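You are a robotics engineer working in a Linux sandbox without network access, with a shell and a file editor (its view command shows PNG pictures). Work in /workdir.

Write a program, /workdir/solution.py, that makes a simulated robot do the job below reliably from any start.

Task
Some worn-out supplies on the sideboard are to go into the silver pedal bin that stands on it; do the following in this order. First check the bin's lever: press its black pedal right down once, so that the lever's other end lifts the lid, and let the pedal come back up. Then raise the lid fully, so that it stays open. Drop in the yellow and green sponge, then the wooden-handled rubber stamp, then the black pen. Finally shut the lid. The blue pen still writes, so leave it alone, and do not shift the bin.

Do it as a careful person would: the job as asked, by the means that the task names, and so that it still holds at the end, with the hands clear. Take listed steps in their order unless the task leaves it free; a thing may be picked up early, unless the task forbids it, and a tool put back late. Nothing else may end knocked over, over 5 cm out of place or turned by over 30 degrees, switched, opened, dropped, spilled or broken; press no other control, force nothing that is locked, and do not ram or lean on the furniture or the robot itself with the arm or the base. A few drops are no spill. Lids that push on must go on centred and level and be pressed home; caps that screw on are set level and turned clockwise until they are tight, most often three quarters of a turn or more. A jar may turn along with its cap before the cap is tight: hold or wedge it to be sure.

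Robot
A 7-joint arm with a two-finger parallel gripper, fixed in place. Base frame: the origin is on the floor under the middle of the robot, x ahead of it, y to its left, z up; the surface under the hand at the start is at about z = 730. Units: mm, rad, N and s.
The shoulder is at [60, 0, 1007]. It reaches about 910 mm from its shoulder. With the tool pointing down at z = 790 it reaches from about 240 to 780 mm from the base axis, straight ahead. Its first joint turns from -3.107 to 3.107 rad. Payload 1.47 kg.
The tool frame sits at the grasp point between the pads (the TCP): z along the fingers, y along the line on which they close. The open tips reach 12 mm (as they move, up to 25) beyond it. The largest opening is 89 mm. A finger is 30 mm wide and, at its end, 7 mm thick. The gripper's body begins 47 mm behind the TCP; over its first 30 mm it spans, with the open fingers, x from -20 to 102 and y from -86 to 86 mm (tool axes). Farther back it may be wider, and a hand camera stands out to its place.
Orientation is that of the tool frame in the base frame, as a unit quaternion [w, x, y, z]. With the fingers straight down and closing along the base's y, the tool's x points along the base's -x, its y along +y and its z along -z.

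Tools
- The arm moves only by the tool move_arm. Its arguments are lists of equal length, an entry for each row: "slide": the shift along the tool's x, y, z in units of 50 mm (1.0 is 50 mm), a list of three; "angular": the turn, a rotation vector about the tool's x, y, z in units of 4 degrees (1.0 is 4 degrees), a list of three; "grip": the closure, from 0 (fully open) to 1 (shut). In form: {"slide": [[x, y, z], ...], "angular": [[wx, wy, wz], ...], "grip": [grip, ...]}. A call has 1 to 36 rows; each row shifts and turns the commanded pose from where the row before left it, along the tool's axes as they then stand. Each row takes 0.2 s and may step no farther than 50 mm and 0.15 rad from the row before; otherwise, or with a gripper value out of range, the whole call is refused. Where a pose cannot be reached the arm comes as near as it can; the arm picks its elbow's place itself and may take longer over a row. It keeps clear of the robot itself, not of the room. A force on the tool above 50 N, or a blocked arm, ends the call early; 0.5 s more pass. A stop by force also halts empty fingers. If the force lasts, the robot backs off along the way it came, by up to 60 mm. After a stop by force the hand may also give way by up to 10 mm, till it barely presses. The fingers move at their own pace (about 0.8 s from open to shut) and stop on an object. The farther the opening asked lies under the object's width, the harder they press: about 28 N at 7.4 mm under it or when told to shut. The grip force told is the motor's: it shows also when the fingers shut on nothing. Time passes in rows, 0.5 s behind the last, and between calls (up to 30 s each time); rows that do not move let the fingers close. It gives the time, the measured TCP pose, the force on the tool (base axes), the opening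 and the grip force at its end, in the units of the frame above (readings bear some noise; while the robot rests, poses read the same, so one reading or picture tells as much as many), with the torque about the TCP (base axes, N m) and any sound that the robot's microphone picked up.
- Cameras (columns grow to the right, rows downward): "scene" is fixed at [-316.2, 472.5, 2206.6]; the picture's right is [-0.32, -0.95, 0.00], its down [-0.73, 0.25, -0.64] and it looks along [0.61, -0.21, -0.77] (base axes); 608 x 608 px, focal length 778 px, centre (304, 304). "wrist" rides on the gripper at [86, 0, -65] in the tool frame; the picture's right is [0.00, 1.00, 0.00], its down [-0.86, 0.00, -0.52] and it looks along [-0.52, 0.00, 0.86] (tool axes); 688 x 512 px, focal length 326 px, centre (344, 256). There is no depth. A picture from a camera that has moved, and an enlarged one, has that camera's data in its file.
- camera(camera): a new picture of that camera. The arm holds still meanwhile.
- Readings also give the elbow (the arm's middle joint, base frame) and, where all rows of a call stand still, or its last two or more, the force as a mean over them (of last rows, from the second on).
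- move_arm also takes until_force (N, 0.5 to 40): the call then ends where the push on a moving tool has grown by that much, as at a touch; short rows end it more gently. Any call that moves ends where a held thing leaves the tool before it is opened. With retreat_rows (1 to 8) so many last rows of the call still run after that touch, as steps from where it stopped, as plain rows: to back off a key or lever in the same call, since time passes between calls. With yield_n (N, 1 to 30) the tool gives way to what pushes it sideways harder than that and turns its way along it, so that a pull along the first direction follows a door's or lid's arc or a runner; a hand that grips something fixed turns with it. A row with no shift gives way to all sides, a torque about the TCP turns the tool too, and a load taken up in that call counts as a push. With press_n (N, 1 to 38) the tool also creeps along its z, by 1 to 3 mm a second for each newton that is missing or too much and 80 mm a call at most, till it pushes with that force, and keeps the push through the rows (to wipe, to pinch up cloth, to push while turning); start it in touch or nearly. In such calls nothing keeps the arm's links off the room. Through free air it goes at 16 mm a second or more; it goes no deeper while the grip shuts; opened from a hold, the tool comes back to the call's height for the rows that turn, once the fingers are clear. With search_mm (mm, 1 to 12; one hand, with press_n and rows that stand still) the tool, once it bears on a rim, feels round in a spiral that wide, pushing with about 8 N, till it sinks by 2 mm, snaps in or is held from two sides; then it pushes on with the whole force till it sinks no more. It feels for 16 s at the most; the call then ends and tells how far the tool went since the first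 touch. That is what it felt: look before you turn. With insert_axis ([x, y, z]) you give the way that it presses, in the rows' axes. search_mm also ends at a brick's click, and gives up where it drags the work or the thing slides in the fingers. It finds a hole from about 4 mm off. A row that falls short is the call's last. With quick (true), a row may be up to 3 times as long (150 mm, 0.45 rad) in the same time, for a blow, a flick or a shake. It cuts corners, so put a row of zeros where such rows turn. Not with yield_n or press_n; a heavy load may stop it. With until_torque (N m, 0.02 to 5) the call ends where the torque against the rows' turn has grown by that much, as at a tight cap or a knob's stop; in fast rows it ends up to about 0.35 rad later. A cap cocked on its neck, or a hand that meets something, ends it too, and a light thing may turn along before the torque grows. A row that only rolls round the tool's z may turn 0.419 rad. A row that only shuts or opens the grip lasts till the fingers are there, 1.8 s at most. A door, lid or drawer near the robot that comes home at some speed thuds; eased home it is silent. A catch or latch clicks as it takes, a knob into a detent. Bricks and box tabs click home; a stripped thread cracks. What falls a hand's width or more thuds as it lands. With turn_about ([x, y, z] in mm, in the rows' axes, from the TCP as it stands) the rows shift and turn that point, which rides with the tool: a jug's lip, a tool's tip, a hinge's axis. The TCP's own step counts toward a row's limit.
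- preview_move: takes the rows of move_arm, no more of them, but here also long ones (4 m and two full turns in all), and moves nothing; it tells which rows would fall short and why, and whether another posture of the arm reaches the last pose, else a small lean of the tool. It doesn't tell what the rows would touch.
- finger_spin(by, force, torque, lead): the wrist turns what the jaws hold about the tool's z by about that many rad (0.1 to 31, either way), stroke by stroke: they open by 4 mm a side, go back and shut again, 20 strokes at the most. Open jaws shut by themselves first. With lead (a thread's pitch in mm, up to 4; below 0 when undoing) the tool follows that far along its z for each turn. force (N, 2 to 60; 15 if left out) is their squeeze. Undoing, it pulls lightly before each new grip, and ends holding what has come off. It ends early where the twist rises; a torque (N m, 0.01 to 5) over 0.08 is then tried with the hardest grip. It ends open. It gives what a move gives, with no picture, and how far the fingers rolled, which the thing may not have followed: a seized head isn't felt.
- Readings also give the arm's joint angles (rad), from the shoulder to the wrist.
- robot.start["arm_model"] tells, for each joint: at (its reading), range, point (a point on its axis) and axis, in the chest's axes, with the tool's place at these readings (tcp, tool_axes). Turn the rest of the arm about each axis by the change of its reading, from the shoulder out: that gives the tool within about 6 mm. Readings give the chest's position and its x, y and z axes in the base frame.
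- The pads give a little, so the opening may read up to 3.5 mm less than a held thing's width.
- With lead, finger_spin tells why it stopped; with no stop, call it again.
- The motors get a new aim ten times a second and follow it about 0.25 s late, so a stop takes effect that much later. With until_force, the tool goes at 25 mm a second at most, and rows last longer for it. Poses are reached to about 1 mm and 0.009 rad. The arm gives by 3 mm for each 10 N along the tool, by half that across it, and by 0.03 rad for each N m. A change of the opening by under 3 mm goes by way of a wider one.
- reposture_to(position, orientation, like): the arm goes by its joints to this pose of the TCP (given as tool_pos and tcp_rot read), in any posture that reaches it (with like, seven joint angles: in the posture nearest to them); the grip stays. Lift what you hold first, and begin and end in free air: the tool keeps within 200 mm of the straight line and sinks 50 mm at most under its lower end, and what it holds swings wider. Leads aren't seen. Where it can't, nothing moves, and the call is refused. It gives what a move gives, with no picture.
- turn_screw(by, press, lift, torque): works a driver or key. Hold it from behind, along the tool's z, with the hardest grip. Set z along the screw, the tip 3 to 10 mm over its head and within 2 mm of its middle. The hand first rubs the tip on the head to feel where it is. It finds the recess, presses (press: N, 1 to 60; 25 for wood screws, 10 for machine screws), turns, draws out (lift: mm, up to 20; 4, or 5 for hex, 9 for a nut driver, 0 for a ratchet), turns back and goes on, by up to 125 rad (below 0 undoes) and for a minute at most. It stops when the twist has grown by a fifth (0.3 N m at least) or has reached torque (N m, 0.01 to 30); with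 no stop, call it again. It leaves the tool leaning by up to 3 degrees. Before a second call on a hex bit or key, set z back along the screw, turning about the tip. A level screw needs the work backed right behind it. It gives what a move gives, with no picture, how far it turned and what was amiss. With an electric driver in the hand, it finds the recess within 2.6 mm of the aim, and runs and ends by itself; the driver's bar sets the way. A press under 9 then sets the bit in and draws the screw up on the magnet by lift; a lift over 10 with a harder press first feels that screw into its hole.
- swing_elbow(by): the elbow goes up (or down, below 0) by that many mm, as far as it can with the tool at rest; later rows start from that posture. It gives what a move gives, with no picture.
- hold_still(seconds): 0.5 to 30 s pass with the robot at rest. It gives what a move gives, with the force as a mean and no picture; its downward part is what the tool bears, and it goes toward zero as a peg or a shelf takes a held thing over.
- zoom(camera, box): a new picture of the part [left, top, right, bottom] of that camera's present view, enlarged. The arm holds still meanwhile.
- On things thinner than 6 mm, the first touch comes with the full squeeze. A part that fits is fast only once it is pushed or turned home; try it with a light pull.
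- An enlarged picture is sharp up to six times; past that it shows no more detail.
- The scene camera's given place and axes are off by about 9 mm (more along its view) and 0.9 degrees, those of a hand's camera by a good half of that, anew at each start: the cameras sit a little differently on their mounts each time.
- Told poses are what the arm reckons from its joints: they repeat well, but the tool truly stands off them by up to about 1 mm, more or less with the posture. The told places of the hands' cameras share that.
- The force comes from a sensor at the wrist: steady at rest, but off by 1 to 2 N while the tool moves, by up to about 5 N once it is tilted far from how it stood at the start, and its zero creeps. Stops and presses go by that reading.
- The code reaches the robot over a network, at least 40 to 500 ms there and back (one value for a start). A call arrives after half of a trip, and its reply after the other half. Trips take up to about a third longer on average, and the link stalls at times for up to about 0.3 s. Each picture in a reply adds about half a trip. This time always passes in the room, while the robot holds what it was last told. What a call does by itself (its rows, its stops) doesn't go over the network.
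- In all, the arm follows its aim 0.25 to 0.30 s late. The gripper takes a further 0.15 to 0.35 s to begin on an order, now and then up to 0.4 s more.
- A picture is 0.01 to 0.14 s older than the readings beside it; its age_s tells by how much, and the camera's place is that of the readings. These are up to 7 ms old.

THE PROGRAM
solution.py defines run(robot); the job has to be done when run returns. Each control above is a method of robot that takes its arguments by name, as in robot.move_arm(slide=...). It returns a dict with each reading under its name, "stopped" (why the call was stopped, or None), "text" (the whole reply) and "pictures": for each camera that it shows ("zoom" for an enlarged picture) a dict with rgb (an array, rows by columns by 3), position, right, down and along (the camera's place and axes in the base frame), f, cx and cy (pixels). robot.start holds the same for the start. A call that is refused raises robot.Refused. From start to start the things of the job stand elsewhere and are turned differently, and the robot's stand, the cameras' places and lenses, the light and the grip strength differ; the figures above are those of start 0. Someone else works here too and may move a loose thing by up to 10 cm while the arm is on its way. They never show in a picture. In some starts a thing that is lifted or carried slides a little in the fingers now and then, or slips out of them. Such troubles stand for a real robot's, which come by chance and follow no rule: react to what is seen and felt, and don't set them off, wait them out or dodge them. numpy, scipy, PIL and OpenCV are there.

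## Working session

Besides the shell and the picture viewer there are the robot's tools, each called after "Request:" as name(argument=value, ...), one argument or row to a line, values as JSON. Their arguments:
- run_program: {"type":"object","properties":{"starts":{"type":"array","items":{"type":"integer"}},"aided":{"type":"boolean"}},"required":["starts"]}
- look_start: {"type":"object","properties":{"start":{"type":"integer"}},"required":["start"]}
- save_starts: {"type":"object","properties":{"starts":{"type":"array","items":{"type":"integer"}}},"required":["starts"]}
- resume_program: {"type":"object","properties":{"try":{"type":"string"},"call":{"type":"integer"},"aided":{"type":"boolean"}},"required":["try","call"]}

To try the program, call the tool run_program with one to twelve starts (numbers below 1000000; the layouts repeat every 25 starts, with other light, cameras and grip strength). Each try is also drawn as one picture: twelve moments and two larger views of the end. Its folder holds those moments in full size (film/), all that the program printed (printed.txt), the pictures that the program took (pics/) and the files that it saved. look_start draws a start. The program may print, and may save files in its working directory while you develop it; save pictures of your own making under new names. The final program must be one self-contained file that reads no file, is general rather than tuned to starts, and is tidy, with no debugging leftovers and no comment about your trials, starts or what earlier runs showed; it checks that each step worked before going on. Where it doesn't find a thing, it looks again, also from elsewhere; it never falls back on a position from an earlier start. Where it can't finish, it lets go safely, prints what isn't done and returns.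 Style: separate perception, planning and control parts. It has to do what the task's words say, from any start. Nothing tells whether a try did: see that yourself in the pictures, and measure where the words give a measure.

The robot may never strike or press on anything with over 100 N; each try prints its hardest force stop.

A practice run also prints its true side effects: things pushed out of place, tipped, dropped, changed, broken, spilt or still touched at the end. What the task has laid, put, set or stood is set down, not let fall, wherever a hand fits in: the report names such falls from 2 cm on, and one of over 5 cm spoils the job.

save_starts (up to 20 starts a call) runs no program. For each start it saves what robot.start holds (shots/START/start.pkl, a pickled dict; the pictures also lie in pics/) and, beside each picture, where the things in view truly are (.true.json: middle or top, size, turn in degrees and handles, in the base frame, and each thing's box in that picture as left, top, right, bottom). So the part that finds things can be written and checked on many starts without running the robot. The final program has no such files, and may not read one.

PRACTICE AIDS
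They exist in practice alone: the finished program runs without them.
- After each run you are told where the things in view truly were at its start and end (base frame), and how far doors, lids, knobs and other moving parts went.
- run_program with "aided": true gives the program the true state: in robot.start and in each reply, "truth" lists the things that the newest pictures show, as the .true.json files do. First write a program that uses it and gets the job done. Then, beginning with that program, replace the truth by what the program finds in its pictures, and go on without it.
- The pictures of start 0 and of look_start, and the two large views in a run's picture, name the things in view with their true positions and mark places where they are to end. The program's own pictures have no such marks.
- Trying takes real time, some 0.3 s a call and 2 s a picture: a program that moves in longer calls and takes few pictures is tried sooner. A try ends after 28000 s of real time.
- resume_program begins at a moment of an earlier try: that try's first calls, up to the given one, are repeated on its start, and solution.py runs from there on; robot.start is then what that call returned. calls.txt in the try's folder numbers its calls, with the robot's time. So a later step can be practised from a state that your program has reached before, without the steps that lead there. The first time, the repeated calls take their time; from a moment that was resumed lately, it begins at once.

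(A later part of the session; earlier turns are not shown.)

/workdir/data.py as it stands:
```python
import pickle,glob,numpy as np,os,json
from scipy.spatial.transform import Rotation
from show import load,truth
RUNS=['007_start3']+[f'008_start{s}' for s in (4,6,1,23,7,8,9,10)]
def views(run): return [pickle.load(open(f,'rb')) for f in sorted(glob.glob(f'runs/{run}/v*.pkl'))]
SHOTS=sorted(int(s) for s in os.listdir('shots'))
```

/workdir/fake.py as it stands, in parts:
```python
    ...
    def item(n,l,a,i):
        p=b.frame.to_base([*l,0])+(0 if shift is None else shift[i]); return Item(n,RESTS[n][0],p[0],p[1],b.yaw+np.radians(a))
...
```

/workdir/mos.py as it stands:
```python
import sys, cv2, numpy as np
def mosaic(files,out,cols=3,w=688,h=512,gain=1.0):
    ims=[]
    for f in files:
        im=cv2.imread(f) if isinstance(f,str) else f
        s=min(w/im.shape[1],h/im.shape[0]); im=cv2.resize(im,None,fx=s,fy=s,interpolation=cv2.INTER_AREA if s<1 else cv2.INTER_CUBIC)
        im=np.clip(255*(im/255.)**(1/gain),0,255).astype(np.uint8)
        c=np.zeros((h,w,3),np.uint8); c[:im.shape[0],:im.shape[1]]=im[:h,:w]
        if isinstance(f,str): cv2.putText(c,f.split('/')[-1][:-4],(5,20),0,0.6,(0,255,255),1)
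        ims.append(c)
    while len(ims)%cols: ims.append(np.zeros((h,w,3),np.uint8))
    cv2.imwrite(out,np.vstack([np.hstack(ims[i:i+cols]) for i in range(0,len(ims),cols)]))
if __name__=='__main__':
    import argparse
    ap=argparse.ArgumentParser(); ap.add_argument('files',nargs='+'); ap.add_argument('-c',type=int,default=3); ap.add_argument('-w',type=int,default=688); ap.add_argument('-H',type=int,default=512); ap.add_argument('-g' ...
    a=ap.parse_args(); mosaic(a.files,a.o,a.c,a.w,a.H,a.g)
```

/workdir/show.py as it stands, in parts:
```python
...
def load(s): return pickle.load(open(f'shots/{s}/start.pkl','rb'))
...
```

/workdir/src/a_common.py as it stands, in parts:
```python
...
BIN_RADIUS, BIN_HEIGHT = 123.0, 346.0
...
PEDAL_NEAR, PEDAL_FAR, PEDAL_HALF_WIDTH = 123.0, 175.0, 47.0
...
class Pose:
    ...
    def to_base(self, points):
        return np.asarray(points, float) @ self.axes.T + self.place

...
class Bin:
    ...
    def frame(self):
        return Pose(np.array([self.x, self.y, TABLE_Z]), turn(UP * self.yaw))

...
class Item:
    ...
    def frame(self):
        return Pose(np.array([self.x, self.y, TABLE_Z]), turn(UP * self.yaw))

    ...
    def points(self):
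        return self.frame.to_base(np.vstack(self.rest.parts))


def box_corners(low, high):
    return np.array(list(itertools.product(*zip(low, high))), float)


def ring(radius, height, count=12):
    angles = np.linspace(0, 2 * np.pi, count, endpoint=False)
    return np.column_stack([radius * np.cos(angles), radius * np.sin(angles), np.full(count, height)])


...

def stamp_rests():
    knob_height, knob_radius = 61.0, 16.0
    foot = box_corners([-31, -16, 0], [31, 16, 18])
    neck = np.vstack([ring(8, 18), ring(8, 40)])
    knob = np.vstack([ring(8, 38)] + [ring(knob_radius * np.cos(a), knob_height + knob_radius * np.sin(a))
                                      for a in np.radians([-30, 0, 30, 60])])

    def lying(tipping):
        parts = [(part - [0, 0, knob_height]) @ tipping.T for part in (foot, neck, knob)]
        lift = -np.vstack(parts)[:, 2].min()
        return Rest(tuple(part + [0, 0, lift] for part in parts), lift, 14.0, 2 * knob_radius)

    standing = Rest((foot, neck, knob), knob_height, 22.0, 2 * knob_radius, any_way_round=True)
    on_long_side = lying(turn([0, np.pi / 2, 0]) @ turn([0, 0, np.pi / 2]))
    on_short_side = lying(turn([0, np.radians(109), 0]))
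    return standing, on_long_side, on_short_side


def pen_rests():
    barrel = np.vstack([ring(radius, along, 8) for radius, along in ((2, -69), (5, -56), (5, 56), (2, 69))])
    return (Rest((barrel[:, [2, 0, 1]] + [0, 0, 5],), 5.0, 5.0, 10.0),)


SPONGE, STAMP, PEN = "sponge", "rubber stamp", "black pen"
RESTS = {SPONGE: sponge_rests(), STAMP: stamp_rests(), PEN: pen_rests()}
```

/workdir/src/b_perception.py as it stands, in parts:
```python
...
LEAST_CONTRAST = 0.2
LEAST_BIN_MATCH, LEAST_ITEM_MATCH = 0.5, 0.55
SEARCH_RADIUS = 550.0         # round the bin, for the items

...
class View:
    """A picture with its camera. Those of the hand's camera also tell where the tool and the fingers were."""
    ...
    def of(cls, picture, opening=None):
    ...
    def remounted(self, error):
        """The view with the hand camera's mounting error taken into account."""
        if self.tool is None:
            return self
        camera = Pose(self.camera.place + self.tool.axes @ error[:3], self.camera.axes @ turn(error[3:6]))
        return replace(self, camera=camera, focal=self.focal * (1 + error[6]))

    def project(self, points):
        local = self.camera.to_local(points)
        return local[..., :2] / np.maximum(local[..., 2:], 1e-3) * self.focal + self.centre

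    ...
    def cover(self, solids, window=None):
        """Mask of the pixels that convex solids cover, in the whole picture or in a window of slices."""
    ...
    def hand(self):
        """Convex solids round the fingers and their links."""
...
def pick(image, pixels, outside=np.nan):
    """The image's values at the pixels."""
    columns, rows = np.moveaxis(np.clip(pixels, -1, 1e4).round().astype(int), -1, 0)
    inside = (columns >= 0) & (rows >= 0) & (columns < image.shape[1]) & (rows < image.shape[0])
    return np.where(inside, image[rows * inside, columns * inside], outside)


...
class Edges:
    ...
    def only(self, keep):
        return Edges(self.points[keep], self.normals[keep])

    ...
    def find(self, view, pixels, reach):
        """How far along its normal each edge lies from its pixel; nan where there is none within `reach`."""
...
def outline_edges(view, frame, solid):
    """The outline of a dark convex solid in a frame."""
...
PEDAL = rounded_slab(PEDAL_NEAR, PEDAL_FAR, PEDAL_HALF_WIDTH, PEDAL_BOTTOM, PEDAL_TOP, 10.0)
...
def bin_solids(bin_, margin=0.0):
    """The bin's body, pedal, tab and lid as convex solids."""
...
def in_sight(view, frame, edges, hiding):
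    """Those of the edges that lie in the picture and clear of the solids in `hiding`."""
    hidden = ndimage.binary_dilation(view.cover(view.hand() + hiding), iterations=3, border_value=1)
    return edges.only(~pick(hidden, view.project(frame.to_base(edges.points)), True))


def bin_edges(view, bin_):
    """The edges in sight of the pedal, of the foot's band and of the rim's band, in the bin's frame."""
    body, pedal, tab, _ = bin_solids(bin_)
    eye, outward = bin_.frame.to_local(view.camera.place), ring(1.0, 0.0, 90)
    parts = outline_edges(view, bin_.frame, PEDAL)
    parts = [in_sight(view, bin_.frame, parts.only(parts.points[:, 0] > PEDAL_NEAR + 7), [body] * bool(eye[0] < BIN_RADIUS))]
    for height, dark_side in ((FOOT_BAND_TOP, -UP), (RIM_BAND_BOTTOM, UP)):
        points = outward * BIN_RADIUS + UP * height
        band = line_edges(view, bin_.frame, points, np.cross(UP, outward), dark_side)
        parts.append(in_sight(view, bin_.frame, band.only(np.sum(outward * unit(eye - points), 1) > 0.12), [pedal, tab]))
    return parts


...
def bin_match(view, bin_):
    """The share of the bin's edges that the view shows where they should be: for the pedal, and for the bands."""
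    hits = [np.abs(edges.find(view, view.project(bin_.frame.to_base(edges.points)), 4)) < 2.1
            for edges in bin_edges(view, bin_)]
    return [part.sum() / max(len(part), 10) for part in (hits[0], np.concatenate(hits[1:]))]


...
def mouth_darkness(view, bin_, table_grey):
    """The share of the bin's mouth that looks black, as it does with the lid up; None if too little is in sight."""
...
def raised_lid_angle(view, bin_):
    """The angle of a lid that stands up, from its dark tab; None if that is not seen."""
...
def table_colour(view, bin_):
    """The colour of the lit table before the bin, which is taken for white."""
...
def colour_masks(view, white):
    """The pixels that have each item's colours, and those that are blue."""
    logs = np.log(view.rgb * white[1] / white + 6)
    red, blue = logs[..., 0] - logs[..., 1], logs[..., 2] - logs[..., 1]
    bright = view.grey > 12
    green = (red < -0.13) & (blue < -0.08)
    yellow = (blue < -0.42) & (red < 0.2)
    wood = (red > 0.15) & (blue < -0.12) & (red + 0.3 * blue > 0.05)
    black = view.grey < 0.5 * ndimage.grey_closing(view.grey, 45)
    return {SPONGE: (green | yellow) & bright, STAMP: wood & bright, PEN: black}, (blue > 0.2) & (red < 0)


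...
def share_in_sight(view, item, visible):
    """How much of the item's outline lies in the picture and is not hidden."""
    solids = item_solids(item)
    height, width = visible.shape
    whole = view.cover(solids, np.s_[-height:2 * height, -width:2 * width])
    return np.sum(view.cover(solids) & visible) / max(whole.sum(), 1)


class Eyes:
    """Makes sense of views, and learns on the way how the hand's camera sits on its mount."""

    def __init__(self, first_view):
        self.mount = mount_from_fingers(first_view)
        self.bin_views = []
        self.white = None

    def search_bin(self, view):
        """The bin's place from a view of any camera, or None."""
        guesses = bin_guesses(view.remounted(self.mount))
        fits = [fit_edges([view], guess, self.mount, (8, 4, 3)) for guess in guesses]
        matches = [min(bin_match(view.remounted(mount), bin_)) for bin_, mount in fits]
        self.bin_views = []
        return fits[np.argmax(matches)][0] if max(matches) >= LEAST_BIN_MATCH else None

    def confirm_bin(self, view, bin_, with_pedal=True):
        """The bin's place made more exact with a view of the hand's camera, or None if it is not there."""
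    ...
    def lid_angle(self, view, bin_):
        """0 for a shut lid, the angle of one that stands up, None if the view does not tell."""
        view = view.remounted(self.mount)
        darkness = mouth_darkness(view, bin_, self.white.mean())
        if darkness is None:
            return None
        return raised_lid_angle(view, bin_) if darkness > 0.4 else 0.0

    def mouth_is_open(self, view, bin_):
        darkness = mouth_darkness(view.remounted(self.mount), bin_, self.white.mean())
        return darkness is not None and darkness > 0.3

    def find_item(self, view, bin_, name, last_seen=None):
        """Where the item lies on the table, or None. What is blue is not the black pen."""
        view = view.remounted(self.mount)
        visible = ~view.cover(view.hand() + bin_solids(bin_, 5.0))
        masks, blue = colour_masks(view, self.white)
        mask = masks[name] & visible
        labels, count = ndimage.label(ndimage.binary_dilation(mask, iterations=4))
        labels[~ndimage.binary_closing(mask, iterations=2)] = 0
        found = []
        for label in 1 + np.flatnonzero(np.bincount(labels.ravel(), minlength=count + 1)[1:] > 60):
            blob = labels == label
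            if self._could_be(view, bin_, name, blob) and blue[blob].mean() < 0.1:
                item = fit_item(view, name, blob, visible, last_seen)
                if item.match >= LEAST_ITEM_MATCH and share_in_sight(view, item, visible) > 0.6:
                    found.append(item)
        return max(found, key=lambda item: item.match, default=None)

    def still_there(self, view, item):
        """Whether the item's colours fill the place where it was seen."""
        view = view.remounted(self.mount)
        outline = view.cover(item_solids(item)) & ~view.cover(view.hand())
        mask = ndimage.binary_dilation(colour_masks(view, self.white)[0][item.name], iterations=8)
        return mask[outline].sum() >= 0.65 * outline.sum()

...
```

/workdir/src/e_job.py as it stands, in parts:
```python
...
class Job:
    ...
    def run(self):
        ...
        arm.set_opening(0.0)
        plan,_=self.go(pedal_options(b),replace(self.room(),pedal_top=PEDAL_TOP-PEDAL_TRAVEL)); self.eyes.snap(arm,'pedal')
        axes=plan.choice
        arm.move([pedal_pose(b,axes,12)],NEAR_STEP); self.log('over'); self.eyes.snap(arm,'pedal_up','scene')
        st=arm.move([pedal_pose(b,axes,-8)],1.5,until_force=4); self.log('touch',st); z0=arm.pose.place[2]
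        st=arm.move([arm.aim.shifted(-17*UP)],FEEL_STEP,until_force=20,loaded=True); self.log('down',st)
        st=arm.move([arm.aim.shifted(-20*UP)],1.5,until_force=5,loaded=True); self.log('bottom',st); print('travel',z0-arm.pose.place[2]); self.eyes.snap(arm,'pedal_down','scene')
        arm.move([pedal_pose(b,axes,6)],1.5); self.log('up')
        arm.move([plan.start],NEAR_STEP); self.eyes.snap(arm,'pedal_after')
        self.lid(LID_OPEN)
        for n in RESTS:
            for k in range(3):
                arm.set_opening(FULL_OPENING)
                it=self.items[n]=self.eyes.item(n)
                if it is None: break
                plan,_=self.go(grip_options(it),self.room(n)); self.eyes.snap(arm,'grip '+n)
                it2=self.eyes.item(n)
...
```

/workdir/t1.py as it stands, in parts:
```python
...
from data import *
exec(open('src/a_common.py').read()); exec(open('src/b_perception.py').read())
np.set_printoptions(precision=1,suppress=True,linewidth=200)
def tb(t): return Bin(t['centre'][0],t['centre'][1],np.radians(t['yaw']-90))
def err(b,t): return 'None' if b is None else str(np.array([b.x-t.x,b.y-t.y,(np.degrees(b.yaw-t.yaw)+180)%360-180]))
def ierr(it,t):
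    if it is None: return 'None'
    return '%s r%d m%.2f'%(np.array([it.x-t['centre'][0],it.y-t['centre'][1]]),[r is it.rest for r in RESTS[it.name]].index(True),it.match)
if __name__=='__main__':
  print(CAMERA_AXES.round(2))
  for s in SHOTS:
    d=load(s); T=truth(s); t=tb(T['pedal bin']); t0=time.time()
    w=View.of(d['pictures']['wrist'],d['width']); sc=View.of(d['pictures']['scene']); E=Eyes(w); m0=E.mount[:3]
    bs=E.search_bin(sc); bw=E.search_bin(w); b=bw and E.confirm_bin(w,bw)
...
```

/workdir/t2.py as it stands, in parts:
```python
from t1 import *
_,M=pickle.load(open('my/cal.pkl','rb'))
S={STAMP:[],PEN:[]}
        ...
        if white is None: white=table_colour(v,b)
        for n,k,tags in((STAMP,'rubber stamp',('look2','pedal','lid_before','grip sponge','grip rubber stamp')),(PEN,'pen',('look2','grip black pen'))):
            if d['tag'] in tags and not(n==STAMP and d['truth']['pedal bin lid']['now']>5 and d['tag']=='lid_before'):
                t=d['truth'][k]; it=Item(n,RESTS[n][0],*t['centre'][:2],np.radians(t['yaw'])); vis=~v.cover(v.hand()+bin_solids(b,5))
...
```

View /workdir/my/m.png

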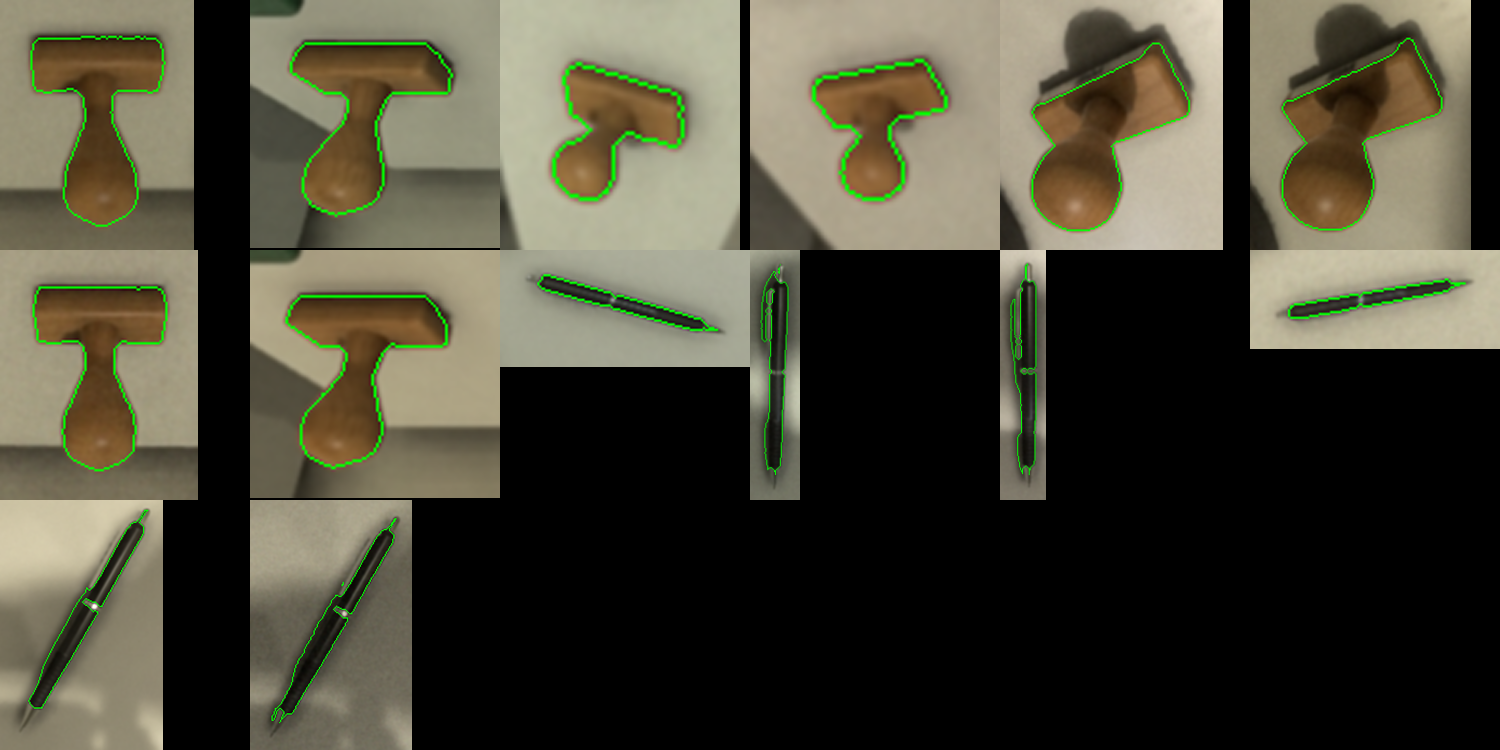

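```bash
cd /workdir; python3 - <<'E'
s=open('src/a_common.py').read()
a=s.index('def stamp_rests():'); b=s.index('    def lying(')
s=s[:a]+'''def stamp_rests():
    knob_height, knob_radius = 62.0, 15.0
    foot = box_corners([-30, -15, 1], [30, 15, 16])
    neck = np.vstack([ring(7, 16), ring(6, 36)])
    knob = np.vstack([ring(6, 36)] + [ring(knob_radius * np.cos(a), knob_height + knob_radius * np.sin(a))
                                      for a in np.radians([-25, 0, 25, 50, 75])])

'''+s[b:]
s=s.replace('np.radians(109)','np.radians(107)').replace("((2, -69), (5, -56), (5, 56), (2, 69))","((1, -66), (5, -56), (5, 56), (1, 66))")
open('src/a_common.py','w').write(s)
E
cat > t3.py <<'E'
from t1 import *
for r in (sys.argv[1:] or RUNS):
    s=int(r.split('start')[1]); d=load(s); w=View.of(d['pictures']['wrist'],d['width']); E=Eyes(w); b=E.confirm_bin(w,E.search_bin(w)); I={n:E.find_item(w,b,n) for n in RESTS}; gone=set(); o=[r]
    for d in views(r):
        tag=d['tag']; T=d['truth']; t=tb(T['pedal bin']); lid=T['pedal bin lid']['now']; b=replace(b,lid=np.radians(lid) if lid>80 else 0)
        if d['camera']=='scene': o.append('dark %s'%np.round(mouth_darkness(View.of(d['picture']),b,E.white.mean()) or 0,2)); continue
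        v=View.of(d['picture'],d['reading']['width'])
        if tag in('look','pedal','pedal_after') or tag=='lid_before' and lid<5:
            nb=E.confirm_bin(v,b,tag!='lid_before'); o.append('%s%s%s'%(tag[:3],err(nb,t),np.round(bin_match(v.remounted(E.mount),nb or b),1))); b=nb or b
        if tag.startswith('lid') or tag=='look':
            a=E.lid_angle(v,b); o.append('L%d:%s'%(lid,None if a is None else round(np.degrees(a),1)))
        k,_,n=tag.partition(' ')
        if k=='grip':
            I[n]=E.find_item(v,b,n,I[n]); o.append('\n   '+n[-5:]+ierr(I[n],T[{PEN:'pen'}.get(n,n)]))
        if k=='at': o.append('there=%s'%E.still_there(v,I[n]))
        if k=='over': o.append('open=%s'%E.mouth_is_open(v,b))
        if k=='dropped': gone.add(n)
        for g in gone:
            f=E.find_item(v,b,g)
            if f: o.append('FALSE %s in %s %.0f %.0f %.2f'%(g,tag,f.x,f.y,f.match))
    print(' '.join(o),flush=True)
E
time python3 t3.py
```

```text
007_start3 loo[0.3 2.  0. ][1. 1.] L0:0.0 ped[1.1 1.7 0.1][0.7 1. ] dark 0.01 dark 0.97 ped[1.2 1.6 0.1][0.7 1. ] lid[1.3 1.9 0.1][0.4 1. ] L0:None L0:None L94:None L94:94.0 
   ponge[1.5 0.6] r0 m0.89 there=True open=True 
   stamp[0.5 1.7] r0 m0.87 there=True open=True 
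   k pen[0.5 1.2] r0 m0.77 there=True open=True L94:None L94:None L0:None FALSE black pen in lid_stroke 578 -3 0.58 L0:None
008_start4 loo[-0.3 -1.4  0.1][1. 1.] L0:0.0 ped[-0.1 -0.9  0.1][0.7 1. ] dark 0 dark 1.0 ped[-0.9 -0.9  0. ][0.7 1. ] lid[-1.  -1.1 -0.1][0.4 1. ] L0:None L0:None L94:None L94:None 
   ponge[-1.5 -0.9] r0 m0.94 there=True open=True 
   stamp[-0.2 -2.3] r0 m0.95 there=True open=True 
   k pen[-5.4 -4.2] r0 m0.76 there=True open=True L94:None L94:None L0:None L0:None
008_start6 loo[0.7 0.6 0.1][1. 1.] L0:0.0 ped[1.  0.7 0.1][0.6 1. ] dark 0.11 dark 1.0 ped[1.  0.6 0.1][0.6 1. ] lid[0.7 0.5 0. ][0.5 1. ] L0:None L0:None L94:None L94:None 
   ponge[ 1.4 -0.2] r0 m0.93 there=True open=True 
   stamp[-1.3  2.2] r0 m0.88 there=True open=True 
   k pen[-2.6 -1.2] r0 m0.78 there=True 
   k pen[-3.  -2.3] r0 m0.70 there=True open=True L94:None L94:None L0:None L0:None
008_start1 loo[-2.7  0.6  0.1][1. 1.] L0:0.0 ped[-1.2  0.5  0.2][0.6 1. ] dark 0 dark 1.0 ped[-1.2  0.4  0.1][0.6 1. ] lid[-1.4  1.   0.2][0.5 1. ] L0:None L0:None L94:None L94:None 
   ponge[-1.5  0.6] r0 m0.95 there=True open=True 
   stamp[-1.9  1.9] r0 m0.88 there=True open=True 
   k pen[-2.1 -0.4] r0 m0.77 there=True open=True L94:None L94:None L0:None L0:None
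008_start23 loo[-1.4 -0.1  0. ][1. 1.] L0:0.0 ped[-0.4  0.1 -0. ][0.7 1. ] dark 0 dark 0.92 ped[-0.1  0.2 -0.1][0.6 1. ] lid[-0.2  0.6  0. ][0.4 1. ] L0:None L0:None L94:None L94:None 
   ponge[-0.3  0.7] r0 m0.94 there=False open=True 
   stamp[-2.2  1.6] r0 m0.87 there=True open=True 
   k pen[-1.3  0.2] r0 m0.79 there=True open=True L94:None L94:None L0:None L0:None
008_start7 loo[-1.4 -0.4 -0.1][1. 1.] L0:0.0 ped[ 0.9 -0.6 -0.1][0.7 1. ] dark 0 dark 1.0 ped[ 1.3 -0.6 -0.1][0.7 1. ] lid[ 0.9 -0.  -0.3][0.6 1. ] L0:None L0:None L94:None L94:94.0 
   ponge[0.2 0.5] r0 m0.97 there=True open=True 
   stamp[-0.5  0.4] r0 m0.86 there=True open=True 
   k pen[ 0.9 -1.6] r0 m0.79 there=True open=True L94:None L94:None L0:None L0:None
008_start8 loo[ 0.3 -3.   0.1][1. 1.] L0:0.0 ped[ 1.6 -2.  -0. ][0.6 1. ] dark 0 dark 1.0 ped[ 1.5 -1.6  0. ][0.6 1. ] lid[ 1.6 -2.5 -0.2][0.5 1. ] L0:None L0:None L94:None L94:93.5 
   ponge[ 0.1 -1.5] r0 m0.96 there=True open=True 
   stamp[-1.5 -0.6] r0 m0.87 there=True open=True 
   k pen[ 0.6 -6.4] r0 m0.80 there=False 
   k pen[ 0.4 -3.4] r0 m0.85 there=True open=True L94:None L94:None L0:None L0:None
008_start9 loo[-1.5 -0.5  0. ][1. 1.] L0:0.0 ped[-1.  -0.4 -0. ][0.6 1. ] dark 0 dark 1.0 ped[-0.9 -0.2  0. ][0.6 1. ] lid[-1.  -0.2 -0. ][0.6 1. ] L0:None L0:None L94:None L94:94.0 
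   ponge[-1.1  0. ] r0 m0.91 there=True open=True 
   stamp[-1.9  0.7] r0 m0.87 there=True open=True 
   k pen[-1.1 -1.3] r0 m0.79 there=True open=True L94:None L94:None L0:None L0:NoneTraceback (most recent call last):
  File "/workdir/t3.py", line 15, in <module>
    if k=='at': o.append('there=%s'%E.still_there(v,I[n]))
                                    ~~~~~~~~~~~~~^^^^^^^^
  File "<string>", line 420, in still_there
  File "<string>", line 317, in item_solids
AttributeError: 'NoneType' object has no attribute 'rest'

real	0m38.170s
user	0m37.256s
sys	0m0.633s
```

```bash
cd /workdir; cat > t4.py <<'E'
from t1 import *
from mos import mosaic
_,M=pickle.load(open('my/cal.pkl','rb')); out=[]
def get(r,i):
    vs=views(r); m=M[RUNS.index(r)]*[1,1,1,.01,.01,.01,.01]; d=vs[0]; b=tb(d['truth']['pedal bin']); white=table_colour(View.of(d['picture'],88).remounted(m),b); d=vs[i-1]
    return View.of(d['picture'],d['reading']['width']).remounted(m),replace(b,lid=np.radians(d['truth']['pedal bin lid']['now'])),white
def bgr(v): return np.clip(255*(v.rgb[:,:,::-1]/255)**.7,0,255).astype(np.uint8).copy()
def rim(im,mk,c): im[mk^ndimage.binary_erosion(mk)]=c
if __name__=='__main__':
  for r,i,n in(('008_start23',12,SPONGE),('008_start10',11,SPONGE),('007_start3',28,PEN),('008_start10',12,SPONGE)):
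    v,b,w=get(r,i); im=bgr(v); rim(im,colour_masks(v,w)[0][n],(0,0,255)); rim(im,v.cover(v.hand()+bin_solids(b,5)),(255,255,0)); out.append(im)
  for r,i in(('008_start8',3),('008_start4',3)):
    v,b,w=get(r,i); im=cv2.resize(bgr(v),None,fx=2,fy=2)
    for e in bin_edges(v,b):
        p=v.project(b.frame.to_base(e.points)); o=e.find(v,p,4)
        for q,k in zip(p,o): cv2.circle(im,tuple((q*2+.5).astype(int)),2,(0,255,0) if abs(k)<2.1 else (0,0,255),-1)
    out.append(im[150:662,350:1038])
  mosaic(out,'my/m.png',3)
E
python3 t4.py
```

```text
(no output)
```

View /workdir/my/m.png

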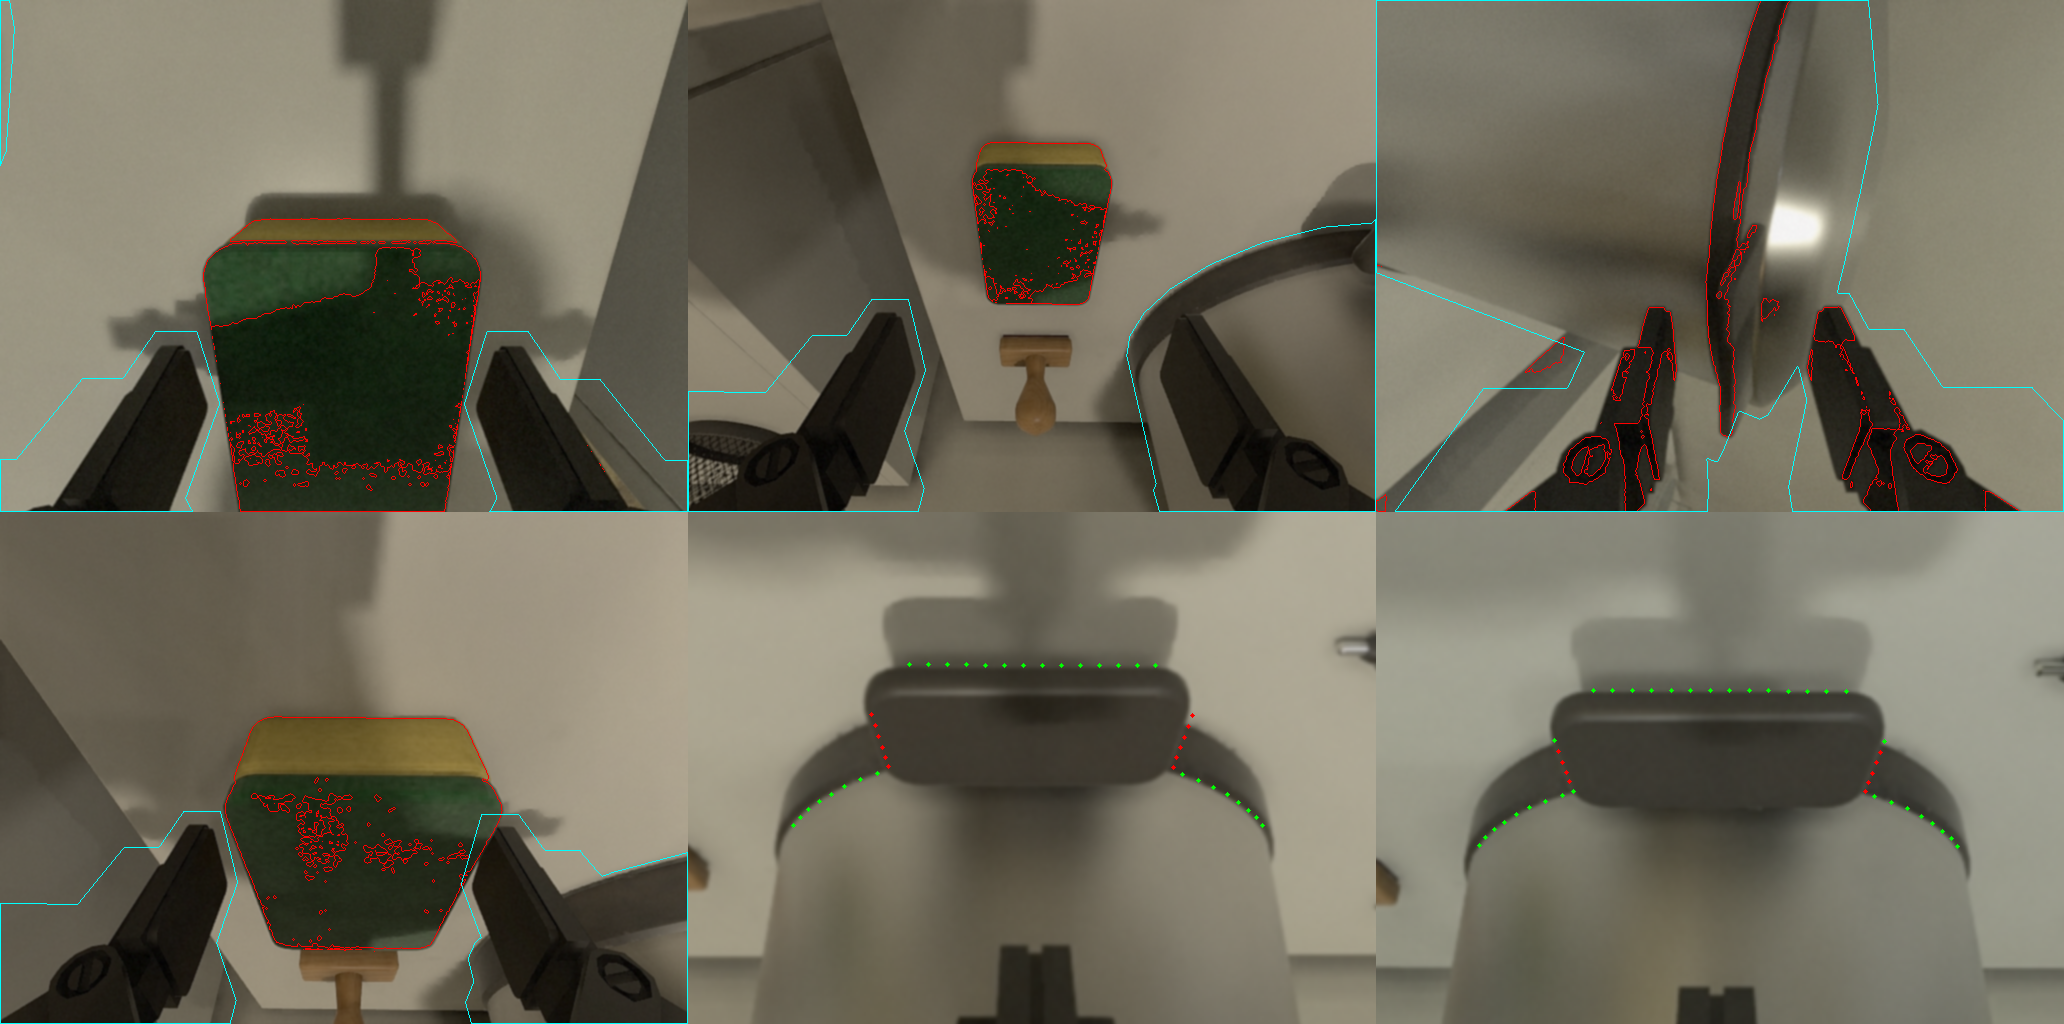

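```bash
cd /workdir; python3 - <<'E'
s=open('src/b_perception.py').read()
def rep(a,b):
    global s
    assert s.count(a)==1,(a,s.count(a)); s=s.replace(a,b)
rep('''    parts = outline_edges(view, bin_.frame, PEDAL)
    parts = [in_sight(view, bin_.frame, parts.only(parts.points[:, 0] > PEDAL_NEAR + 7), [body] * bool(eye[0] < BIN_RADIUS))]
''','''    parts = [in_sight(view, bin_.frame, outline_edges(view, bin_.frame, PEDAL), [body])]
''')
rep("    bright = view.grey > 12\n","")
rep("{SPONGE: (green | yellow) & bright, STAMP: wood & bright, PEN: black}, (blue > 0.2) & (red < 0)","{SPONGE: green | yellow, STAMP: wood, PEN: black}, (blue > 0.2) & (red < 0)")
rep("LEAST_BIN_MATCH, LEAST_ITEM_MATCH = 0.5, 0.55\n","LEAST_BIN_MATCH = 0.5\nLEAST_ITEM_MATCH = {SPONGE: 0.75, STAMP: 0.62, PEN: 0.5}\n")
rep('''                if item.match >= LEAST_ITEM_MATCH and share_in_sight(view, item, visible) > 0.6:
                    found.append(item)
''','''                if (item.match >= LEAST_ITEM_MATCH[name] and share_in_sight(view, item, visible) > 0.6
                        and (name != PEN or is_dark_line(view, item, visible))):
                    found.append(item)
''')
rep('''class Eyes:''','''def is_dark_line(view, item, visible):
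    """Whether the table is much lighter on both sides of a thin item, as it is not beside a shadow or an edge."""
    grey = np.where(visible, view.grey, np.nan)
    middle, left, right = (pick(grey, view.project(item.frame.to_base(np.linspace([-50, y, 5], [50, y, 5], 20))))
                           for y in (0, 16, -16))
    ratios = middle / np.minimum(left, right)
    return np.sum(ratios < 0.6) > 0.6 * np.isfinite(ratios).sum()


class Eyes:''')
rep('''        if darkness is None:
            return None
        return raised_lid_angle(view, bin_) if darkness > 0.4 else 0.0
''','''        return 0.0 if darkness is not None and darkness < 0.4 else raised_lid_angle(view, bin_)
''')
open('src/b_perception.py','w').write(s)
E
time python3 t3.py | sed -E 's/(loo|ped|lid)\[[^]]*\]/\1/g; s/ open=True//; s/there=True/T/' | tr -d '\n' | sed 's/00[78]_start/\n/g'; python3 t1.py | sed -E 's/.*wrist//' | awk 'NR%3==0 || /None/'
```

```text
3 loo[1. 1.] L0:0.0 ped[1. 1.] dark 0.01 dark 0.97 ped[1. 1.] lid[0.4 1. ] L0:None L0:None L94:None L94:94.0    ponge[1.4 0.6] r0 m0.97 T    stamp[0.6 1.7] r0 m0.87 T    k pen[0.5 0.5] r0 m0.77 T L94:94.0 L94:94.0 L0:None L0:None
4 loo[1. 1.] L0:0.0 ped[1. 1.] dark 0 dark 1.0 ped[1. 1.] lid[0.4 1. ] L0:None L0:None L94:None L94:94.0    ponge[-1.6 -1.2] r0 m0.94 T    stamp[-0.4 -2.3] r0 m0.95 T    k pen[-5.9 -5. ] r0 m0.76 T L94:94.0 L94:94.0 L0:None L0:None
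6 loo[1. 1.] L0:0.0 ped[1. 1.] dark 0.11 dark 1.0 ped[1. 1.] lid[0.5 1. ] L0:None L0:None L94:94.0 L94:94.0    ponge[ 1.4 -0.2] r0 m0.93 T    stamp[-0.8  1.6] r0 m0.88 T    k pen[-3.  -1.6] r0 m0.78 T    k pen[-1.2 -0.5] r0 m0.71 T L94:94.0 L94:94.0 L0:None L0:None
1 loo[1. 1.] L0:0.0 ped[1. 1.] dark 0 dark 1.0 ped[1. 1.] lid[0.5 1. ] L0:None L0:None L94:94.5 L94:94.5    ponge[-1.5  0.7] r0 m0.95 T    stamp[-1.8  1.8] r0 m0.88 T    k pen[-2.1 -0.5] r0 m0.77 T L94:94.0 L94:94.0 L0:None L0:None
23 loo[1. 1.] L0:0.0 ped[1. 1.] dark 0 dark 0.92 ped[1. 1.] lid[0.4 1. ] L0:None L0:None L94:94.0 L94:94.0    ponge[-0.4  0.7] r0 m0.95 T    stamp[-1.7  1. ] r0 m0.87 T    k pen[-1.2  0. ] r0 m0.79 T L94:94.0 L94:94.0 L0:None L0:None
7 loo[1. 1.] L0:0.0 ped[1. 1.] dark 0 dark 1.0 ped[1. 1.] lid[0.6 1. ] L0:None L0:None L94:None L94:94.0    ponge[-0.   0.7] r0 m0.97 T    stamp[-0.1 -0.2] r0 m0.86 T    k pen[ 1.  -2.8] r0 m0.79 T L94:94.0 L94:94.0 L0:None L0:None
8 loo[1. 1.] L0:0.0 ped[1. 1.] dark 0 dark 1.0 ped[1. 1.] lid[0.5 1. ] L0:None L0:None L94:None L94:93.5    ponge[ 0.1 -1.9] r0 m0.96 T    stamp[-1.3 -0.7] r0 m0.87 T    k pen[ 0.6 -7.5] r0 m0.80 there=False    k pen[ 0.4 -2.8] r0 m0.85 T L94:93.5 L94:93.5 L0:None L0:None
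9 loo[1. 1.] L0:0.0 ped[1. 1.] dark 0 dark 1.0 ped[1. 1.] lid[0.6 1. ] L0:None L0:None L94:None L94:94.0    ponge[-1.1 -0.4] r0 m0.97 T    stamp[-1.9  0.7] r0 m0.87 T    k pen[-1.1 -1.3] r0 m0.79 T L94:94.0 L94:94.0 L0:None L0:None
10 loo[1. 1.] L0:0.0 ped[1. 1.] dark 0 dark 1.0 ped[1. 1.] lid[0.6 1. ] L0:None L0:None L94:None L94:94.0    ponge[ 0.  -1.6] r0 m0.96 T    stamp[-0.8 -0.3] r0 m0.88 T    k pen[ 0.3 -3.7] r0 m0.81 T L94:94.0 L94:94.0 L0:None L0:None [ 0.  -0.5  0.9]]
 [-1.4  6.1  0.3] [1. 1.] [ 0.8 -0.1 -0.7] | [0.8 4.2] r0 m0.95 | [3.2 3.6] r0 m0.83 | [-3.  11.1] r0 m0.78 2s
 [2.5 3.7 0.1] [1. 1.] [ 0.5 -0.4 -0.2] | [2.5 2.2] r0 m0.98 | [7.5 2.4] r0 m0.85 | [2.2 9.3] r0 m0.73 2s
 [ 1.2 -0.3  0.2] [1. 1.] [ 0.5  0.2 -2.1] | [ 1.4 -1.9] r0 m0.98 | [ 5.  -2.2] r0 m0.88 | [ 0.5 -3.2] r0 m0.83 2s
 [0.5 4.6 0.1] [0.9 1. ] [ 0.7 -2.1 -1.1] | [0.7 3.4] r0 m0.99 | [4.3 2.2] r0 m0.89 | [-0.5  6. ] r0 m0.83 2s
 [ 1.3  3.4 -0.1] [0.9 1. ] [ 1.  -0.6 -0.8] | [1.5 2.3] r0 m0.99 | [4.3 1.4] r0 m0.87 | [0.2 0.3] r0 m0.86 2s
 [-1.   1.8  0.3] [1. 1.] [ 0.2 -0.5  0.4] | [-1.3  0.7] r0 m0.98 | [-0.1  0.9] r0 m0.86 | [-2.5  3.7] r0 m0.70 2s
 [ 0.  1. -0.] [0.9 1. ] [-0.1 -0.9 -3.4] | [0.  0.2] r0 m0.96 | [ 3.  -0.6] r0 m0.85 | [-0.9 -1.5] r0 m0.71 2s
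 [-8.6  3.9  1.8] [1. 1.] [0.3 2.4 0.4] | [-3.7  0.4] r0 m0.97 | [1.1 4.2] r0 m0.85 | [-14.6  -1.3] r0 m0.77 2s
 [6.5 2.4 0. ] [1. 1.] [ 1.4 -0.6 -1.3] | [7.5 0.7] r0 m0.97 | [11.5  0.3] r0 m0.87 | [6.5 2.5] r0 m0.70 2s
 [0.7 3.3 0.2] [1. 1.] [ 0.3 -0.2 -0.6] | [1.4 1.2] r0 m0.98 | [5. 2.] r0 m0.87 | [0.4 2.7] r0 m0.78 2s
 [ 1.4 -0.4  0.1] [1. 1.] [0.  0.5 0.8] | [ 0.9 -2.1] r0 m0.97 | [ 2.3 -3. ] r0 m0.86 | [-3.1 -3.9] r0 m0.70 1s
real	0m51.274s
user	0m50.215s
sys	0m0.617s
```

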